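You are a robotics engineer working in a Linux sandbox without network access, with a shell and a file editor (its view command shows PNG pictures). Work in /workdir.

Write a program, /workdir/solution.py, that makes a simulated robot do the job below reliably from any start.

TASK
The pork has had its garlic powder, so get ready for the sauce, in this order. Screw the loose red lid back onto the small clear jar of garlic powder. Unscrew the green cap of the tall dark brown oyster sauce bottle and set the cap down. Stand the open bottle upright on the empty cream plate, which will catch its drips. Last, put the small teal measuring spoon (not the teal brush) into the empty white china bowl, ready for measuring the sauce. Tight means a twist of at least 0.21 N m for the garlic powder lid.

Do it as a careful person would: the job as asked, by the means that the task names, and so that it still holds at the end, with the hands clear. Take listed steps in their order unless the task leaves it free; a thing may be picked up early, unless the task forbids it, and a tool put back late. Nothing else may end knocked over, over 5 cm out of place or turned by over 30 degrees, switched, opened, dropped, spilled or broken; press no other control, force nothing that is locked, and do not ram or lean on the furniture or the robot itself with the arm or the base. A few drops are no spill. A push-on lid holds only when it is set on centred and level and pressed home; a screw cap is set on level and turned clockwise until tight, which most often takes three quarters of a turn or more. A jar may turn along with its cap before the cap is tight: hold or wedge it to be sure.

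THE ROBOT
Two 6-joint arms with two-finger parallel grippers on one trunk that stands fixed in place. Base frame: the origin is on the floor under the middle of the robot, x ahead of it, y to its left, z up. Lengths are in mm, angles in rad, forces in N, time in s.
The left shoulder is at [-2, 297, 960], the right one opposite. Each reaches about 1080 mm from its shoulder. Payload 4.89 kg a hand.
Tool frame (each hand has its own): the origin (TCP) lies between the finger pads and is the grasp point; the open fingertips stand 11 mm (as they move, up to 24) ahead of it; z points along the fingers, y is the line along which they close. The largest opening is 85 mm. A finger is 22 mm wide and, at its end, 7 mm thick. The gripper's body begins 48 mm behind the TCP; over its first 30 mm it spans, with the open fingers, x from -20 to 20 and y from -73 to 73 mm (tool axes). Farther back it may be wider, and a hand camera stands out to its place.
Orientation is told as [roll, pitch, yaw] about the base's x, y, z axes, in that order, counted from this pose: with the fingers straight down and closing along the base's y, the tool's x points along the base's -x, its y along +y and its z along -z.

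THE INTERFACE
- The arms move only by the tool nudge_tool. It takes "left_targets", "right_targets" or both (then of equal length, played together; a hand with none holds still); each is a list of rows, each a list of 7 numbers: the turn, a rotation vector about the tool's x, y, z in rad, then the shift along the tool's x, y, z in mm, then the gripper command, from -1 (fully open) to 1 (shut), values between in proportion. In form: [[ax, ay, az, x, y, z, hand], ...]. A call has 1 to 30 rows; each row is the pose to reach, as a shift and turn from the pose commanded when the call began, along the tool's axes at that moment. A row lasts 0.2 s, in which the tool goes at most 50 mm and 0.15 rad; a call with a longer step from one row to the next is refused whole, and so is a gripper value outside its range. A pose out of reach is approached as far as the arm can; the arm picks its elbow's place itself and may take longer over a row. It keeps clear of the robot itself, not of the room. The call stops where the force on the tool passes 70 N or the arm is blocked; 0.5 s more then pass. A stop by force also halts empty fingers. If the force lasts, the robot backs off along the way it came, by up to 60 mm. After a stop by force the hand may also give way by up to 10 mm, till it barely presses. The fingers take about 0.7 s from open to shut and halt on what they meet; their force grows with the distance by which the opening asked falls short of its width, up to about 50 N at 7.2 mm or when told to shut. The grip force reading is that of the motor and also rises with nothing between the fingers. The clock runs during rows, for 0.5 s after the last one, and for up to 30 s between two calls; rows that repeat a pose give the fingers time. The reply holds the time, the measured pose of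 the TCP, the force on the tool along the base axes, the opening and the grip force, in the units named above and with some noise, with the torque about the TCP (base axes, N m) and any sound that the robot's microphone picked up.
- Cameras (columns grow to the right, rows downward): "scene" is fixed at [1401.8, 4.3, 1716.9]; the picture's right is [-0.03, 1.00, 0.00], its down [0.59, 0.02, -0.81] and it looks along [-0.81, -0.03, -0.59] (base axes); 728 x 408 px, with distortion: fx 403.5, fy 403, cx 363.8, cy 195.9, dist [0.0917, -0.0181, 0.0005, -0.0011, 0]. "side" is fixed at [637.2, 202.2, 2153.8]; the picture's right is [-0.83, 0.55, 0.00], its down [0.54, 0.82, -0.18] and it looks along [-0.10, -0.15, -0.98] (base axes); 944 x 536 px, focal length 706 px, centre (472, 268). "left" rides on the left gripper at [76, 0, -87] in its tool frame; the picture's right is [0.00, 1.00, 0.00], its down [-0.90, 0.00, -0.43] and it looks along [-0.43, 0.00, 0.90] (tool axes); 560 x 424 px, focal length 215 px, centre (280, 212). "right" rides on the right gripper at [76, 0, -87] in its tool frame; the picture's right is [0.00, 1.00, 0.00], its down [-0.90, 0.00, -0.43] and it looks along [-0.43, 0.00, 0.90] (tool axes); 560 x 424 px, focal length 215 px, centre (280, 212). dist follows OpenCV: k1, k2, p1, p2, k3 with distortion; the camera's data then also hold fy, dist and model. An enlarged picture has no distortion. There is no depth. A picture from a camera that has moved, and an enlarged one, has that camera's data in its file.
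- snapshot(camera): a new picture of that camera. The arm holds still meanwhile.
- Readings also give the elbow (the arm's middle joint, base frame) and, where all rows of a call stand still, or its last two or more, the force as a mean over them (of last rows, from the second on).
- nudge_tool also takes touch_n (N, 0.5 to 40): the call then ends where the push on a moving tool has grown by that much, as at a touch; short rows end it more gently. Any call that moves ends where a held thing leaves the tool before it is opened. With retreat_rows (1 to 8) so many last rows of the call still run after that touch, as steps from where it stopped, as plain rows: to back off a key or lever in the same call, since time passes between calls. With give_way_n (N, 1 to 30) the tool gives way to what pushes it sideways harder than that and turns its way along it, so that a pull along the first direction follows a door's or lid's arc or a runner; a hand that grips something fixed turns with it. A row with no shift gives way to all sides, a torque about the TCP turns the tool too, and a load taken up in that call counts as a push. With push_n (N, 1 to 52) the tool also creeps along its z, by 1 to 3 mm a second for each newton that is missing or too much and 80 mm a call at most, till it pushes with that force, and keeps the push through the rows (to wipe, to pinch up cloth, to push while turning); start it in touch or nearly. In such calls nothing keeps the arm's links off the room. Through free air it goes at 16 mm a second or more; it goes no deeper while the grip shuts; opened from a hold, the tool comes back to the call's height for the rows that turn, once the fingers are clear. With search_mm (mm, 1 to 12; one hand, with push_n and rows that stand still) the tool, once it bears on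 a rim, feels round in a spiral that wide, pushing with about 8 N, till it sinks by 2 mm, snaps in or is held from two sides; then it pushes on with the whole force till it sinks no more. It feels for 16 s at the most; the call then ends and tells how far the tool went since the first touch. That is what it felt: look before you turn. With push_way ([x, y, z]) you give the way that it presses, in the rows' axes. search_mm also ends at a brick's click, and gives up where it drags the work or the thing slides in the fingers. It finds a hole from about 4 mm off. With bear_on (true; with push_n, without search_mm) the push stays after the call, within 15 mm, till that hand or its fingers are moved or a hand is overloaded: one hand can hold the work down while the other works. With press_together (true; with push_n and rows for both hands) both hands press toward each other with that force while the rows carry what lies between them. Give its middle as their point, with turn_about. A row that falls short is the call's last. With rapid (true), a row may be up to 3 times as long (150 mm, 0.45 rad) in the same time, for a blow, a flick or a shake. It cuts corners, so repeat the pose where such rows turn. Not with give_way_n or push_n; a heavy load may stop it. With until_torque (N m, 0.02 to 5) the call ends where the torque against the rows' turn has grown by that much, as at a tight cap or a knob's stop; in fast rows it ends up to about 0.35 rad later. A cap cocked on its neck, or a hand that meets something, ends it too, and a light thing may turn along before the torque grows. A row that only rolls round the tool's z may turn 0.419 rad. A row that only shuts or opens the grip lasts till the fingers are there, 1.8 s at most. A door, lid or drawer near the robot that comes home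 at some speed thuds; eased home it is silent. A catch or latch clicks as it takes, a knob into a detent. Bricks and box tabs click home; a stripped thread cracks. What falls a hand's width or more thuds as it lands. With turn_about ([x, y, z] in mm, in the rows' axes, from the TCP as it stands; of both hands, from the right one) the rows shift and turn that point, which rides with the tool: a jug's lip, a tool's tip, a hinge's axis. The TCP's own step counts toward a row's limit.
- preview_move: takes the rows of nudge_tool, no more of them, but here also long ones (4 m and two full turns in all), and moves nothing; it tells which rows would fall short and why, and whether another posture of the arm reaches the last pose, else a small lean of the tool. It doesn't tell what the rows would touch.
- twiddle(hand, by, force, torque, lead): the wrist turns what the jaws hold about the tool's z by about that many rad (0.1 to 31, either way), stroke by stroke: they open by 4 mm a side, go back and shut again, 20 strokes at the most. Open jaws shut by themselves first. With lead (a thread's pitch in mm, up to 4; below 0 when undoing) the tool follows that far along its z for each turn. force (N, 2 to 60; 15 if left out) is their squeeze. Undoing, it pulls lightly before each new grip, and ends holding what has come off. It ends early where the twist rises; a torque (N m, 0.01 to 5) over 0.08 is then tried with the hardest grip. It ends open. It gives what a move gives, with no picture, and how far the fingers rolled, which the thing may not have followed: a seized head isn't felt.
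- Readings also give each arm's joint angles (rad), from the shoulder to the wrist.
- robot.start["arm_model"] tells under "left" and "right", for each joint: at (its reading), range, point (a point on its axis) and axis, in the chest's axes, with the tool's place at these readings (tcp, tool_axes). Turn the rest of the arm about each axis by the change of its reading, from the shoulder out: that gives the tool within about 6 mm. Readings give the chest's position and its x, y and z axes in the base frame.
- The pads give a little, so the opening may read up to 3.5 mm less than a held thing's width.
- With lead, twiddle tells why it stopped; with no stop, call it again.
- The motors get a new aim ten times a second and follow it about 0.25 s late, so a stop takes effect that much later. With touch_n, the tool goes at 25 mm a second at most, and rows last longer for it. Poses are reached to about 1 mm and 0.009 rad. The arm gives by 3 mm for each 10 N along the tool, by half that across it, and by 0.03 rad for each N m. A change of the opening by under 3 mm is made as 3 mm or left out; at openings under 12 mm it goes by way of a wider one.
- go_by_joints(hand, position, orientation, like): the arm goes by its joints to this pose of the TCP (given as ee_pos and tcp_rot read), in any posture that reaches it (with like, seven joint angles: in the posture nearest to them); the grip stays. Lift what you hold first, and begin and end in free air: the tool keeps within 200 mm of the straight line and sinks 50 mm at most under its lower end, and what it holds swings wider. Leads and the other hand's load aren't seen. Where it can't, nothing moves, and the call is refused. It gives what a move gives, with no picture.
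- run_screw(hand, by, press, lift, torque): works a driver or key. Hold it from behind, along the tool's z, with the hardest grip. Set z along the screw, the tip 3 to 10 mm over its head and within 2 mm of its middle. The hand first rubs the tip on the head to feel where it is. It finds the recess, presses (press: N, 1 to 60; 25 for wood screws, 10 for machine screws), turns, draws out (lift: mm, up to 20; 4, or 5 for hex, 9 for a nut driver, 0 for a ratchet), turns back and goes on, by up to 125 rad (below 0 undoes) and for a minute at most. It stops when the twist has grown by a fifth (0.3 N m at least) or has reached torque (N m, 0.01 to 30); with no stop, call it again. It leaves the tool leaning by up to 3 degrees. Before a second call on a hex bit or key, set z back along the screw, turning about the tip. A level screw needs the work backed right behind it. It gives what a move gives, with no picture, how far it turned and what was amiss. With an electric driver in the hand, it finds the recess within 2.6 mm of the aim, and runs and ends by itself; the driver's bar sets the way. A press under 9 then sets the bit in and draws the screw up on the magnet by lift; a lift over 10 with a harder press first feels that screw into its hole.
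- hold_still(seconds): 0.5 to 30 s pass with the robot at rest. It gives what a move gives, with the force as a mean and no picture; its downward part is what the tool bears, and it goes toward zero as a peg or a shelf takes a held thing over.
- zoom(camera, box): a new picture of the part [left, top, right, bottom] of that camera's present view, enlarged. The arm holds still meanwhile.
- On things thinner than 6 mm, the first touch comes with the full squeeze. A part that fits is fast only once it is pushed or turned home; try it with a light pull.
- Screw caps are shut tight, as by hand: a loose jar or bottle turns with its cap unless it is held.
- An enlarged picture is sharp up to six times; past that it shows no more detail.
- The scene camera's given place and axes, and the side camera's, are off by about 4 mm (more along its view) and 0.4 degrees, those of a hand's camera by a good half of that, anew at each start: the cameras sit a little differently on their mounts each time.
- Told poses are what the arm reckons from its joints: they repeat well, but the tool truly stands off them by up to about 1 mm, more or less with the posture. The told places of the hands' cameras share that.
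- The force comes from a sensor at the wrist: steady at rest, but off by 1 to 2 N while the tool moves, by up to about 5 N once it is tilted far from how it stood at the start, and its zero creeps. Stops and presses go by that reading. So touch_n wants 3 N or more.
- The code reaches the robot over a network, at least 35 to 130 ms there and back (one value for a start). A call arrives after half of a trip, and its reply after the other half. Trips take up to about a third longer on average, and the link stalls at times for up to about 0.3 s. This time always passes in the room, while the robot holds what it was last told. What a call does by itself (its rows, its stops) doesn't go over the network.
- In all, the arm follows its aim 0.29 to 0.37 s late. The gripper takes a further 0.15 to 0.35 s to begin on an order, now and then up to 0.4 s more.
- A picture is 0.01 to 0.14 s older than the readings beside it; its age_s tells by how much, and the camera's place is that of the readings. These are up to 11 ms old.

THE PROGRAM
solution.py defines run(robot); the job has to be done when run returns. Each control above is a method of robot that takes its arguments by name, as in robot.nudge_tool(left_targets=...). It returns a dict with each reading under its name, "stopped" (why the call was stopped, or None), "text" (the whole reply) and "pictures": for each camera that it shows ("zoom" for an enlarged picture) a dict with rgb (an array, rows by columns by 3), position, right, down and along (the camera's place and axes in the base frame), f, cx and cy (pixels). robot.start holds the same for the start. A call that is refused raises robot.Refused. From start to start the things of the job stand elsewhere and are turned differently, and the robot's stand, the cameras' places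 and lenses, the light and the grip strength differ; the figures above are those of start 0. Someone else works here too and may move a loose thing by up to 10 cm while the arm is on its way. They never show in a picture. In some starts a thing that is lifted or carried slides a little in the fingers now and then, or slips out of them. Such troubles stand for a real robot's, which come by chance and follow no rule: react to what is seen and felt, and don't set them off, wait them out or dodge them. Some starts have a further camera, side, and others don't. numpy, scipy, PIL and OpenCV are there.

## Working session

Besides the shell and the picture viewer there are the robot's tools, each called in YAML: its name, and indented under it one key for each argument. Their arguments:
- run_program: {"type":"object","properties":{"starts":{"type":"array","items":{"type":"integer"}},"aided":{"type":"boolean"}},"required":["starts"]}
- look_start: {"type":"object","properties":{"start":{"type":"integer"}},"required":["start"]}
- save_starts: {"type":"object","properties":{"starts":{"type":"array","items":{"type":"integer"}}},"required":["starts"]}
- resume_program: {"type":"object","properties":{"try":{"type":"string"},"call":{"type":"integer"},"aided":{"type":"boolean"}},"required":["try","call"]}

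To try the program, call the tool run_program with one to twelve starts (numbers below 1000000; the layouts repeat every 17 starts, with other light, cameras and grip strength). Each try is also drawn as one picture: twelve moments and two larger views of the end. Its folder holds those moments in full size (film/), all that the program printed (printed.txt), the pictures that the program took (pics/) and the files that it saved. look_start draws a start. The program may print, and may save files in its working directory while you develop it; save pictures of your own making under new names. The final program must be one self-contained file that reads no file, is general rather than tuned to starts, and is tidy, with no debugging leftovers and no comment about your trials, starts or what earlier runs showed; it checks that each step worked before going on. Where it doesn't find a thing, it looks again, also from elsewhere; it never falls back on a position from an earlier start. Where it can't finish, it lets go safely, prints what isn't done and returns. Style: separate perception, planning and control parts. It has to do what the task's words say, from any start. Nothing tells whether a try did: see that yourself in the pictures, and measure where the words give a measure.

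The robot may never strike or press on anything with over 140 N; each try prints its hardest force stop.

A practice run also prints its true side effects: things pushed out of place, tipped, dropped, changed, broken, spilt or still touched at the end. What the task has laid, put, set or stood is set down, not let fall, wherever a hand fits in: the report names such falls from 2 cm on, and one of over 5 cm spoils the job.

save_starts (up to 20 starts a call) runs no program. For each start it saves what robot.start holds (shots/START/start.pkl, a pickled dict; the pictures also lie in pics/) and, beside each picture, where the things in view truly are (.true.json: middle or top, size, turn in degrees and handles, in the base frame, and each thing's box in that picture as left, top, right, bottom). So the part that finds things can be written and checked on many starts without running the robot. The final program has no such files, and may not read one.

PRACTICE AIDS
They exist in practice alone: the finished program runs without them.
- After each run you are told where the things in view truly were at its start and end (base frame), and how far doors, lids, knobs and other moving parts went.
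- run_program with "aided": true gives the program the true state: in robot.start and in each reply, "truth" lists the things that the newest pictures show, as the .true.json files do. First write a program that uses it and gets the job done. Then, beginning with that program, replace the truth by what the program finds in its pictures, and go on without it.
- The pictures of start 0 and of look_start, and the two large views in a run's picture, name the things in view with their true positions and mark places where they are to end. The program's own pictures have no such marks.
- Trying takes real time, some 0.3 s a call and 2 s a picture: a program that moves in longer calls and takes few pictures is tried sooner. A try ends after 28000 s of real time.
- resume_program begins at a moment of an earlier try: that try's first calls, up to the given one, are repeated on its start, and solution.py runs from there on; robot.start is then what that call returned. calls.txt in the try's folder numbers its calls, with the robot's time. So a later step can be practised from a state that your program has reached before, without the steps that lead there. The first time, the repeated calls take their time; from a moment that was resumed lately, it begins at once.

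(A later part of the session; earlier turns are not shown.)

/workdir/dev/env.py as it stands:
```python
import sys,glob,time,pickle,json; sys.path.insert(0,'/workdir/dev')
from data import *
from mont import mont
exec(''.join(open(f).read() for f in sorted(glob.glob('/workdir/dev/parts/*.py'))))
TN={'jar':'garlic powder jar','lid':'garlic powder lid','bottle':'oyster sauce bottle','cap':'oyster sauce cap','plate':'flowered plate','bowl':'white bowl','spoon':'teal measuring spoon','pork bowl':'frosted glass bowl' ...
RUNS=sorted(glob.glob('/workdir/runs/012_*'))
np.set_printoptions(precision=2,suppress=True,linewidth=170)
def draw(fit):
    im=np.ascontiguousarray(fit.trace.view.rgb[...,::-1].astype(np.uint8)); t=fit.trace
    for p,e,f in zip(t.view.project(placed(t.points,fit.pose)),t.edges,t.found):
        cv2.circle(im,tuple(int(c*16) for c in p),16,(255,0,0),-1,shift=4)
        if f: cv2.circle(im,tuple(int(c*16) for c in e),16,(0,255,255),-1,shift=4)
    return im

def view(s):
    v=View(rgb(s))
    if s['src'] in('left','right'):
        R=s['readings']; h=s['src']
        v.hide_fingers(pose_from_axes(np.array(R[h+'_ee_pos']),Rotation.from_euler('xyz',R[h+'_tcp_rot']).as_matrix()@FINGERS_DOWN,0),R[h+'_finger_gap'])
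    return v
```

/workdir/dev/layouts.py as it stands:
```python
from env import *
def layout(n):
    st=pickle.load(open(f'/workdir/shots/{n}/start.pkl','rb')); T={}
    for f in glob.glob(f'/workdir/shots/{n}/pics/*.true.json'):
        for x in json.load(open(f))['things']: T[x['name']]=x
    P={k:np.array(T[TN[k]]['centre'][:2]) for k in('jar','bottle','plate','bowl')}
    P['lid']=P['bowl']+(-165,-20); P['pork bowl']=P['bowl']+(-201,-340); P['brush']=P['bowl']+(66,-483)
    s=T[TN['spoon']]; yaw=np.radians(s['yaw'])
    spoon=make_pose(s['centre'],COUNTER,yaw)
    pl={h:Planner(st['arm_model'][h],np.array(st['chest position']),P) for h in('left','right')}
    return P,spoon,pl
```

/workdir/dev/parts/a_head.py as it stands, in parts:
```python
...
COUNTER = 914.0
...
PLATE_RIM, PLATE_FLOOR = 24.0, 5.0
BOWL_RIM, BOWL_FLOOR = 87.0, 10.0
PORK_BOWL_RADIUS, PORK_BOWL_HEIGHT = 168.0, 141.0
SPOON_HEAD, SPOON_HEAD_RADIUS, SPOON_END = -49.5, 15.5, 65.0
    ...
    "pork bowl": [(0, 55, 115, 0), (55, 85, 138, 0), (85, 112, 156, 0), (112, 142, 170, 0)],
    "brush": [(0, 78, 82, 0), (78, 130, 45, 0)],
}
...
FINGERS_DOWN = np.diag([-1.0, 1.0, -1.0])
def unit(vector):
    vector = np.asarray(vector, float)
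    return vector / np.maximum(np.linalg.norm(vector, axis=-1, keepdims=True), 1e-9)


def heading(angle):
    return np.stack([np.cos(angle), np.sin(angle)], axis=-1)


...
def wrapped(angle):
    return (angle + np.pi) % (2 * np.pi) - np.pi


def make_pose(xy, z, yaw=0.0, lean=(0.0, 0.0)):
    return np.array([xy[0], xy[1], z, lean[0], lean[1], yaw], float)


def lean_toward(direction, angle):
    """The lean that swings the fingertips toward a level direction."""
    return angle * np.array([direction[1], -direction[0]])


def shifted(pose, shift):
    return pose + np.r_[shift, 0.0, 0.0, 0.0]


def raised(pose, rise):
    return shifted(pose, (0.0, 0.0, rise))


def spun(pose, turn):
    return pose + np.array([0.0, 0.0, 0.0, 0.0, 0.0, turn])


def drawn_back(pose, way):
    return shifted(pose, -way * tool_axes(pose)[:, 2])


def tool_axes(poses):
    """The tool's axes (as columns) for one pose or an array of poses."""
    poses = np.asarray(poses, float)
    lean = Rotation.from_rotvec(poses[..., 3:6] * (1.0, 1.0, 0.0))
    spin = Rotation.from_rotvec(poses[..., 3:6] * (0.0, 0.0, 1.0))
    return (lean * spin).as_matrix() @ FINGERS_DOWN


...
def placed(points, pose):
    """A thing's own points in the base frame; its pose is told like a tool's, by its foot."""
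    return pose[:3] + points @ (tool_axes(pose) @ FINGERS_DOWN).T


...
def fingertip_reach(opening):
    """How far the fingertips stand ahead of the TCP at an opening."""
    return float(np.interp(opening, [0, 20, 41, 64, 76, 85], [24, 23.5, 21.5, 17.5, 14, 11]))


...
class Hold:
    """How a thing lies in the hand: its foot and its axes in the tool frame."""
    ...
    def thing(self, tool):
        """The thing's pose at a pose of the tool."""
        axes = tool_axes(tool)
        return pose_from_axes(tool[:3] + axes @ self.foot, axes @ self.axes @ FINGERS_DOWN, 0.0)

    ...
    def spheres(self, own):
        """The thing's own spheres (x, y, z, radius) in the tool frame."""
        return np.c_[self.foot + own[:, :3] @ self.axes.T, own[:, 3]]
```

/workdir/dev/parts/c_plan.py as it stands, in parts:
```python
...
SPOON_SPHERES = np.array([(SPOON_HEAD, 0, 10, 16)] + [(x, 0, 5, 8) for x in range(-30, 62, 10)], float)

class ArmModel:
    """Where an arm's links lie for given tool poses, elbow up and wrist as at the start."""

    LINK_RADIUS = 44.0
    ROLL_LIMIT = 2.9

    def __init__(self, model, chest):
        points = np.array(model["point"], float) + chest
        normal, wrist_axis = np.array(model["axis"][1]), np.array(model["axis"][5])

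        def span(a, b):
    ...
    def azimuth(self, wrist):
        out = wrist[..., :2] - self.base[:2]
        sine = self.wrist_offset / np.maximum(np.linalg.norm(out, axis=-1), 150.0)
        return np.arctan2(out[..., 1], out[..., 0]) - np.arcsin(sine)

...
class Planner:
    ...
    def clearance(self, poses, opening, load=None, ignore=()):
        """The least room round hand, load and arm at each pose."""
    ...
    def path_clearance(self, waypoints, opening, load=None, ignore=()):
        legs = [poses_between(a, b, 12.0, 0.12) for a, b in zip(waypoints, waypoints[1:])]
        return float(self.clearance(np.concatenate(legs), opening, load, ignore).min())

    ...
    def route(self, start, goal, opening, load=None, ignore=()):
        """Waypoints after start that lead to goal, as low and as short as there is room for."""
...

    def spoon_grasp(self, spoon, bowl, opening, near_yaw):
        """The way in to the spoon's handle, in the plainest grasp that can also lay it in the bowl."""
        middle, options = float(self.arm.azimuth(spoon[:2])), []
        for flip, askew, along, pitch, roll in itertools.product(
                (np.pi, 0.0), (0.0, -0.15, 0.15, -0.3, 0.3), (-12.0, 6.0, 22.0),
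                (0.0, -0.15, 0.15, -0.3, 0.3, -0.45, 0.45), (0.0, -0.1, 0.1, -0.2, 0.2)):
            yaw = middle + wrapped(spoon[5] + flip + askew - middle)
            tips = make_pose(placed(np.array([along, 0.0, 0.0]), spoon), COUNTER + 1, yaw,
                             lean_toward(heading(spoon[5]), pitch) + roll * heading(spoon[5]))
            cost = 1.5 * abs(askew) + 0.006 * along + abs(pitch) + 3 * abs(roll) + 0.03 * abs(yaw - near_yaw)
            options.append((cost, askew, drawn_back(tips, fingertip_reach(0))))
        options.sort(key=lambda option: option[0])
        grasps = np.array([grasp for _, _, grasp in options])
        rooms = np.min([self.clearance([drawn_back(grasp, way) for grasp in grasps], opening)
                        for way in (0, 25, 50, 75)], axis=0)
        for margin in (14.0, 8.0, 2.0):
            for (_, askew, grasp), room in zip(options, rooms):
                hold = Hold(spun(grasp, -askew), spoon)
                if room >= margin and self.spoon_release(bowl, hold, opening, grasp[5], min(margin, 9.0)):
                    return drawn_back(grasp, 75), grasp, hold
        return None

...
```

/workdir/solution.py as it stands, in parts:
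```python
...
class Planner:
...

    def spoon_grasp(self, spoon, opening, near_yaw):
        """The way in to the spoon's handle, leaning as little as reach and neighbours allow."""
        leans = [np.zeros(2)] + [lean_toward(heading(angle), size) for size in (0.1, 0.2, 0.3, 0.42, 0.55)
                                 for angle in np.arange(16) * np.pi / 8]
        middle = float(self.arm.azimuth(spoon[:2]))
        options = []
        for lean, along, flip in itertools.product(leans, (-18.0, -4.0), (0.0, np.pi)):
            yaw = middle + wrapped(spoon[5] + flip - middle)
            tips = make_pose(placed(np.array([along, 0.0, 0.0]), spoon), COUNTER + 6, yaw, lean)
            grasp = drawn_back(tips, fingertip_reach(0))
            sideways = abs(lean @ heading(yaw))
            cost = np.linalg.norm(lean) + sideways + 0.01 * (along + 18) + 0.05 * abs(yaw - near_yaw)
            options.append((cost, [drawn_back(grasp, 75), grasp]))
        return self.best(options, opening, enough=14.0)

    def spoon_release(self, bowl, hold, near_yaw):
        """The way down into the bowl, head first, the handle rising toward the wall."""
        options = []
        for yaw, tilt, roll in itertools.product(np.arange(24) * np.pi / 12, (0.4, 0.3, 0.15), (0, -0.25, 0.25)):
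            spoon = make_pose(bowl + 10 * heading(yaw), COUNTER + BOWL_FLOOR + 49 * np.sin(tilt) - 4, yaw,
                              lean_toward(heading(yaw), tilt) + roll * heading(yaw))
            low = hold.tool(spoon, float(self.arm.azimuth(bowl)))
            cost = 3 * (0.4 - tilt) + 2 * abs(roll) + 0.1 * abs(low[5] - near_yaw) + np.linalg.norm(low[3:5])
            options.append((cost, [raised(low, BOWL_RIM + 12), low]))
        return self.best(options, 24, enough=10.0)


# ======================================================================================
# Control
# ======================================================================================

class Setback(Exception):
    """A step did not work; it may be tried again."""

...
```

```bash
cd /workdir/dev && python3 - <<'E'
import re
p='parts/c_plan.py'; s=open(p).read()
i=s.index("    def spoon_grasp(")
s=s[:i]+'''    def spoon_grasp(self, spoon, opening, near_yaw):
        """The way in to the spoon's handle in the plainest grasp with room, and how it then lies in the hand."""
        middle, direction = float(self.arm.azimuth(spoon[:2])), heading(spoon[5])
        flip, askew, along, pitch, roll = np.array(list(itertools.product(
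            (np.pi, 0.0), np.linspace(-0.3, 0.3, 5), (-22.0, -12.0, 0.0, 12.0, 24.0),
            np.linspace(-0.6, 0.6, 9), np.linspace(-0.32, 0.32, 9)))).T
        yaws = middle + wrapped(spoon[5] + flip + askew - middle)
        grasps = np.c_[spoon[:2] + np.outer(along, direction), np.full(len(yaws), COUNTER + 1),
                       np.outer(pitch, lean_toward(direction, 1.0)) + np.outer(roll, direction), yaws]
        ahead = tool_axes(grasps)[:, :, 2]
        grasps[:, :3] -= fingertip_reach(0) * ahead
        rooms = np.min([self.clearance(grasps - np.c_[way * ahead, 0 * ahead], opening) for way in (0, 25, 50, 75)], axis=0)
        costs = (1.5 * np.abs(askew) + 0.005 * np.abs(along + 12) + np.abs(pitch) + 0.03 * np.abs(yaws - near_yaw)
                 + np.abs(roll) * (2 + 0.05 * (along + 22)) - 0.12 * np.minimum(rooms, 14.0))
        best = np.argmin(np.where(rooms > 0, costs, np.inf))
        if rooms[best] <= 0:
            return None
        return drawn_back(grasps[best], 75), grasps[best], Hold(spun(grasps[best], -askew[best]), spoon)

    def spoon_release(self, bowl, hold, opening, near_yaw):
        """The way down that brings the held spoon to lie as deep in the bowl as it can."""
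        middle, lows, costs = float(self.arm.azimuth(bowl)), [], []
        for yaw, lean, swing in itertools.product(self.yaws(bowl)[::3], np.arange(0, 0.8, 0.12), (0.0, -0.7, 0.7)):
            tool = make_pose(bowl, COUNTER, yaw, lean_toward(heading(middle + swing), lean))
            spoon = hold.thing(tool)
            shift, height = nestled(placed(SPOON_CONTACTS, spoon) - spoon[:3])
            lows.append(shifted(tool, np.r_[bowl + shift, COUNTER + height] - spoon[:3]))
            costs.append(0.05 * height + lean + 0.1 * abs(yaw - near_yaw))
        lows = np.array(lows)
        rooms = np.min([self.clearance(raised(lows, rise), opening) for rise in (0, 30, 60, BOWL_RIM)], axis=0)
        best = np.argmin(np.array(costs) - 0.15 * np.minimum(rooms, 12.0))
        return (raised(lows[best], BOWL_RIM), lows[best]) if rooms[best] > 0 else None
'''
s=s.replace('''

class ArmModel:''','''SPOON_CONTACTS = np.array([(SPOON_HEAD - SPOON_HEAD_RADIUS, 0, 12), (SPOON_HEAD, 0, 0), (SPOON_END, 0, 1)], float)


def nestled(points):
    """The level shift and the height at which a long thing's points lie deepest in the white bowl."""
    shifts = np.outer(np.arange(-30, 31, 3.0), unit(points[-1, :2] - points[0, :2]))
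    out = np.linalg.norm(points[:, :2] + shifts[:, None], axis=-1)
    heights = np.max(np.interp(out, *BOWL_INSIDE) - points[:, 2], axis=1)
    return shifts[np.argmin(heights)], heights.min()


class ArmModel:''',1)
open(p,'w').write(s)
p='parts/a_head.py'; s=open(p).read()
s=s.replace('''BOWL_RIM, BOWL_FLOOR = 87.0, 10.0
''','''BOWL_RIM = 87.0
BOWL_INSIDE = ((42, 56, 62, 69, 76, 99), (10, 20, 30, 60, 87, 200))
''').replace('"brush": [(0, 78, 82, 0), (78, 130, 45, 0)]','"brush": [(0, 78, 60, 0), (78, 130, 42, 0)]')
open(p,'w').write(s)
E
cat > t_pl.py <<'E'
from layouts import *
for n in range(17):
    P,sp,pl=layout(n); p=pl['right']; P['bottle']=P['plate']; t=time.time()
    r=p.spoon_grasp(sp,26,0.)
    if r is None: print(n,'NONE',sp[:2],sp[5]); continue
    a,g,hold=r; t1=time.time()-t; rel=p.spoon_release(P['bowl'],hold,26,g[5]); d=heading(sp[5])
    print(n,sp[:2],f'yaw {wrapped(g[5]-sp[5]):.2f} along {-hold.foot@hold.axes[:,0]:.0f} lean {g[3:5]@lean_toward(d,1):.2f} {g[3:5]@d:.2f} room {p.path_clearance([a,g],26):.0f} | rel',end=' ')
    if rel is None: print('NONE'); continue
    th=hold.thing(rel[1]); ax=tool_axes(th)@FINGERS_DOWN
    print(rel[1][3:],f'h {th[2]-COUNTER:.0f} tilt {ax[2,0]:.2f} roll {ax[2,1]:.2f} room {p.path_clearance(rel,26):.0f}',p.route(a,rel[0],12,hold.spheres(SPOON_SPHERES)) is not None,f'{t1:.1f} {time.time()-t:.1f}s')
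E
python3 t_pl.py
```

```text
0 [ 854. -283.] yaw -2.84 along 12 lean 0.00 0.00 room 17 | rel [ 0.21 -0.12 -2.44] h 37 tilt 0.22 roll 0.08 room 12 True 0.5 0.7s
1 [ 788. -178.] yaw 0.00 along -18 lean -0.15 0.32 room 13 | rel [ 0.    0.   -0.08] h 42 tilt 0.15 roll -0.31 room 13 True 0.5 0.7s
2 [ 857. -357.] yaw -3.14 along -12 lean 0.00 0.00 room 15 | rel [ 0.1  -0.07  1.35] h 36 tilt -0.11 roll 0.05 room 14 True 0.5 0.7s
3 [ 875. -309.] yaw -3.14 along -12 lean 0.00 0.00 room 30 | rel [ 0.04 -0.11  0.8 ] h 35 tilt -0.11 roll 0.06 room 13 True 0.5 0.7s
4 [ 817. -381.] yaw 0.00 along -22 lean 0.00 -0.16 room 19 | rel [ 0.1  -0.06 -2.18] h 36 tilt -0.12 roll 0.15 room 12 True 0.5 0.7s
5 [ 785. -318.] yaw 0.00 along -26 lean 0.15 0.00 room 21 | rel [0.   0.   2.62] h 36 tilt -0.15 roll 0.00 room 12 True 0.5 0.7s
6 [ 809. -294.] yaw -0.15 along -36 lean 0.60 -0.08 room 14 | rel [-0.04 -0.11 -0.34] h 39 tilt -0.46 roll 0.08 room 4 True 0.5 1.1s
7 [ 925. -284.] yaw -3.14 along -12 lean -0.00 -0.08 room 16 | rel [ 0.07 -0.23 -0.11] h 36 tilt -0.22 roll -0.01 room 10 True 0.5 0.8s
8 [ 809. -388.] yaw -0.15 along -36 lean 0.60 -0.08 room 10 | rel [ 0.2  -0.13 -1.9 ] h 57 tilt -0.74 roll 0.12 room 11 True 0.5 1.3s
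9 [ 813. -224.] yaw -3.14 along -29 lean 0.30 -0.00 room 16 | rel [ 0.04 -0.11  2.66] h 36 tilt -0.22 roll 0.09 room 10 True 0.5 0.7s
10 [ 837. -384.] yaw -3.14 along -22 lean 0.45 0.00 room 16 | rel [0.  0.  2.9] h 37 tilt -0.43 roll 0.00 room 15 True 0.3 0.8s
11 [ 855. -370.] yaw -3.14 along 12 lean 0.00 0.00 room 16 | rel [ 0.2  -0.13 -2.5 ] h 37 tilt 0.22 roll 0.08 room 12 True 0.4 0.7s
12 [ 763. -263.] yaw -3.14 along -35 lean 0.60 -0.24 room 15 | rel [ 0.21 -0.11  0.58] h 56 tilt -0.72 roll 0.09 room 12 True 0.4 0.5s
13 [ 964. -324.] yaw -3.14 along -22 lean -0.00 0.16 room 47 | rel [ 0.3  -0.2   0.79] h 37 tilt -0.35 roll -0.22 room 11 True 0.4 0.7s
14 [ 890. -293.] yaw 0.00 along -12 lean 0.00 0.00 room 15 | rel [ 0.3  -0.2  -2.21] h 36 tilt -0.35 roll -0.02 room 15 True 0.4 0.9s
15 [ 858. -246.] yaw 0.00 along 0 lean 0.00 0.00 room 18 | rel [ 0.21 -0.12 -2.14] h 34 tilt -0.24 roll -0.01 room 12 True 0.5 0.7s
16 [ 805. -301.] yaw 2.99 along 38 lean -0.60 0.08 room 16 | rel [ 0.21 -0.12 -1.24] h 45 tilt 0.67 roll -0.25 room 13 True 0.5 1.1s
```

```bash
cd /workdir; grep -v "egg roll" runs/016_start18/log.txt | grep -n -B12 -A8 "left the tool" | cut -c1-260 | head -60
```

```text
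104-     truth oyster sauce cap [610.0, -57.0, 952.0] -> [610.0, -56.0, 929.0] {'yaw': -27.0, 'tilt': 0}
105-  [76] t137.9 r n13 p[610.8 -57.1 937.5] r[-0.007 -0.001 0.384] F[0.8 -0.5 0.9] T[0.06 0.07 0.0] g40.4/49.3 {'touch_n': 4.0} row 10 (right hand): touch 
106-     truth oyster sauce cap [610.0, -56.0, 929.0] -> [610.0, -61.0, 921.0] {'yaw': -27.0, 'tilt': 0}
107-  [77] t139.4 r n1 p[610.8 -57.1 937.5] r[-0.007 -0.001 0.384] F[0.7 -0.5 0.4] T[0.07 0.1 0.02] g59.2/0.1   
108-  [78] t140.8 r n3 p[610.2 -57.3 986.9] r[-0.007 -0.001 0.384] F[0.6 0.0 -0.4] T[0.01 0.1 -0.01] g59.2/0.1   
109-## set_down [610.84 -57.15]
110-  [79] t142.3 r n1 p[610.2 -57.3 987.0] r[-0.007 -0.001 0.384] F[0.5 0.1 -0.4] T[-0.01 0.09 -0.02] g85.2/0.0   
111-  [80] zoom right measure cap
112-## measure ('cap', ([611.08, -61.79, 914.  ,   0.  ,   0.  ,   0.  ]), 'sup', 0.72, 'truth', ([610., -61., 921.]), 'mount', ([0.49, 1.07, 3.16]))
113-  [81] t145.1 r n9 p[475.8 30.9 1299.8] r[0.0 -0.248 0.606] F[2.2 -0.5 -0.3] T[0.09 0.3 0.06] g85.2/0.1   
114-  [82] zoom right measure plate
115-## measure ('plate', ([701.35, 180.65, 914.  ,   0.  ,   0.  ,   0.  ]), 'sup', 0.94, 'truth', ([700., 180., 926.]), 'mount', ([0.49, 1.07, 3.16]))
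116:  [83] t146.8 l n4 p[432.2 15.1 1138.5] r[0.0 -1.131 -0.477] F[-0.7 3.2 -0.2] T[-0.13 0.03 -0.3] g55.6/9.6  row 4 (left hand): the held thing left the tool 
117-     truth oyster sauce bottle [433.0, 15.0, 1061.0] -> [670.0, 182.0, 1064.0] {'yaw': 104.0, 'tilt': 24}
118-     truth flowered plate [700.0, 180.0, 926.0] -> [756.0, 198.0, 927.0] {'yaw': 80.0, 'tilt': 1}
119-  [84] t151.1 l n18 p[700.4 179.7 1137.1] r[-0.05 -1.121 -0.429] F[-3.5 -1.2 -3.5] T[-0.45 0.7 -0.02] g54.0/44.8   
120-  [85] zoom right measure plate
121-## measure ('plate', None, 'sup', 0.0, 'truth', ([756., 198., 927.]), 'mount', ([0.49, 1.07, 3.16]))
122-!! SETBACK the plate is no longer where it was
123-  [86] t152.2 r n1 p[478.2 27.3 1299.5] r[0.002 -0.248 0.595] F[1.8 -0.4 0.1] T[0.05 0.25 0.04] g85.2/0.0   
124-  [87] zoom right measure plate
```

```bash
cd /workdir && grep -v "egg roll" runs/016_start20/log.txt | tail -62 | cut -c1-240
```

```text
  [77] t136.7 r n1 p[662.9 -58.0 936.3] r[0.0 -0.003 0.356] F[0.1 -0.2 0.1] T[0.04 0.0 -0.01] g58.8/0.1   
  [78] t138.0 r n3 p[662.2 -58.1 986.0] r[0.0 -0.005 0.356] F[0.0 -0.2 -0.4] T[0.02 -0.02 0.0] g58.8/0.0   
## set_down [662.89 -58.01]
  [79] t139.5 r n1 p[662.2 -58.0 986.2] r[0.0 -0.003 0.356] F[-0.4 0.2 -0.6] T[-0.02 -0.09 0.0] g85.2/0.0   
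  [80] zoom right measure cap
## measure ('cap', ([662.1 , -58.79, 914.  ,   0.  ,   0.  ,   0.  ]), 'sup', 0.86, 'truth', ([662., -58., 921.]), 'mount', ([-2.82, -0.12, -3.06]))
  [81] t143.0 r n12 p[522.7 33.8 1300.2] r[0.002 -0.253 0.573] F[0.3 -0.4 0.3] T[0.04 0.01 0.02] g85.2/0.3   
  [82] zoom right measure plate
## measure ('plate', ([749.04, 178.89, 914.  ,   0.  ,   0.  ,   0.  ]), 'sup', 0.88, 'truth', ([750., 180., 926.]), 'mount', ([-2.82, -0.12, -3.06]))
     truth oyster sauce bottle [540.0, 45.0, 1061.0] -> [540.0, 45.0, 1099.0] {'yaw': 26.0, 'tilt': 0}
  [83] t144.6 l n4 p[539.4 44.4 1138.7] r[0.0 -1.128 -0.34] F[1.0 0.5 -13.4] T[-0.07 0.13 -0.2] g68.0/43.7   
     truth oyster sauce bottle [540.0, 45.0, 1099.0] -> [748.0, 180.0, 1099.0] {'yaw': 26.0, 'tilt': 0}
  [84] t148.1 l n14 p[746.7 179.1 1138.2] r[-0.004 -1.127 -0.337] F[0.5 0.9 -12.9] T[-0.06 0.16 -0.24] g68.0/43.6   
  [85] zoom right measure plate
## measure ('plate', ([749.61, 179.  , 914.  ,   0.  ,   0.  ,   0.  ]), 'sup', 0.84, 'truth', ([750., 180., 926.]), 'mount', ([-2.82, -0.12, -3.06]))
     truth oyster sauce bottle [748.0, 180.0, 1099.0] -> [747.0, 179.0, 1066.0] {'yaw': 26.0, 'tilt': 0}
  [86] t151.6 l n15 p[746.2 179.1 1105.3] r[-0.004 -1.131 -0.337] F[1.6 0.7 -10.3] T[-0.07 0.13 -0.16] g68.0/43.9 {'touch_n': 5.0} row 14 (left hand): touch 
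  [87] t152.9 l n1 p[746.1 179.1 1105.5] r[-0.004 -1.131 -0.337] F[0.9 0.6 1.3] T[-0.01 0.21 -0.21] g85.2/0.0   
  [88] t154.8 l n6 p[648.7 213.7 1154.7] r[-0.005 -1.131 -0.335] F[0.8 0.8 1.6] T[-0.01 0.26 -0.22] g85.2/0.0   
  [89] snapshot right measure plate
  [90] snapshot scene measure plate
  [91] snapshot side measure plate
## find_band (([749.04, 178.89]), ([ 747.,  180., 1066.]))
  [92] zoom right measure plate
## measure ('plate', ([749.2 , 178.84, 914.  ,   0.  ,   0.  ,   0.  ]), 'sup', 0.91, 'truth', ([750., 180., 926.]), 'mount', ([-2.82, -0.12, -3.06]))
  [93] t158.9 l n11 p[380.1 379.5 1330.9] r[0.002 -0.002 0.0] F[-0.8 0.0 0.2] T[0.0 -0.11 0.0] g85.2/0.0   
  [94] t163.0 r n14 p[878.8 -304.1 1109.3] r[0.007 -0.248 -0.022] F[1.3 -0.8 0.9] T[0.08 0.19 0.04] g85.2/0.0   
  [95] snapshot right watch 
  [96] snapshot scene watch 
  [97] snapshot side watch 
## watch {'bottle': [749.0, 179.0], 'jar': [495.0, -73.0], 'plate': [749.0, 179.0], 'bowl': [827.0, -40.0], 'pork bowl': [626.0, -375.0], 'cap': [662.0, -59.0]}
  [98] zoom right watch 
## locate (([ 873.99, -310.14,  914.  ,    0.  ,    0.  ,    4.27]), ([ 875., -309.,  917.]), ([ 882., -533.]))
## spoon_grasp (([ 881.71, -293.88,  944.  ,    0.  ,    0.  ,    1.13]), 29.56358159902348)
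  [99] t165.7 r n1 p[878.4 -303.9 1109.1] r[0.002 -0.25 -0.019] F[1.0 -0.6 0.4] T[0.07 0.16 0.03] g26.4/0.1   
  [100] t168.6 r n11 p[882.7 -292.0 1018.5] r[0.0 -0.002 1.131] F[-0.1 -0.4 -0.2] T[0.06 -0.03 0.01] g26.4/0.1   
  [101] zoom right spoon_grasp 
  [102] t169.7 r n2 p[882.4 -291.6 968.7] r[0.0 -0.002 1.129] F[-0.4 0.0 0.3] T[-0.01 -0.07 0.01] g26.4/0.0   
  [103] t173.0 r n12 p[882.5 -292.2 937.6] r[0.0 -0.002 1.129] F[0.3 0.2 0.8] T[0.0 0.02 0.0] g26.4/0.0 {'touch_n': 4.0} row 12 (right hand): touch 
  [104] t174.5 r n1 p[882.4 -292.1 938.1] r[0.0 -0.002 1.129] F[0.1 0.8 1.3] T[-0.06 0.05 0.0] g12.1/45.7   
     truth teal measuring spoon [874.0, -309.0, 917.0] -> [874.0, -309.0, 998.0] {'yaw': -115.0, 'tilt': 5}
  [105] t176.4 r n6 p[882.6 -292.2 1018.6] r[0.0 -0.002 1.129] F[0.4 0.1 -0.6] T[-0.03 0.04 0.0] g12.1/45.6   
## show failed spoon_release 'NoneType' object is not subscriptable
!! SETBACK no pose with room for the right hand
## show failed spoon_release 'NoneType' object is not subscriptable
!! SETBACK no pose with room for the right hand
## show failed spoon_release 'NoneType' object is not subscriptable
!! SETBACK no pose with room for the right hand
## show failed spoon_release 'NoneType' object is not subscriptable
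!! SETBACK no pose with room for the right hand
## show failed spoon_release 'NoneType' object is not subscriptable
!! SETBACK no pose with room for the right hand
  [106] snapshot scene set_down 
     truth teal measuring spoon [874.0, -309.0, 998.0] -> [663.0, -57.0, 943.0] {'yaw': -137.0, 'tilt': 5}
  [107] t181.9 r n18 p[676.7 -44.1 963.8] r[0.005 -0.007 0.754] F[0.3 0.0 -0.1] T[0.01 0.03 0.02] g12.1/46.0   
     truth teal measuring spoon [663.0, -57.0, 943.0] -> [663.0, -57.0, 931.0] {'yaw': -137.0, 'tilt': 5}
  [108] t183.7 r n13 p[677.0 -44.0 952.0] r[0.005 -0.005 0.754] F[0.5 0.1 0.7] T[-0.03 0.02 0.0] g12.1/45.6 {'touch_n': 4.0} row 6 (right hand): touch 
     truth teal measuring spoon [663.0, -57.0, 931.0] -> [663.0, -57.0, 925.0] {'yaw': -137.0, 'tilt': 0}
  [109] t185.2 r n1 p[677.0 -44.0 952.0] r[0.005 -0.005 0.754] F[0.2 0.0 0.1] T[-0.01 -0.01 0.01] g30.4/0.1   
  [110] t186.5 r n3 p[676.8 -44.2 1002.3] r[0.005 -0.007 0.754] F[0.0 0.3 -0.4] T[-0.03 0.01 -0.01] g30.4/0.1   
## set_down [662.53 -57.57]
  [111] t189.0 r n9 p[589.9 -129.9 1309.7] r[0.002 -0.002 0.007] F[0.5 0.3 -0.3] T[-0.06 0.06 -0.01] g30.4/0.1   
```

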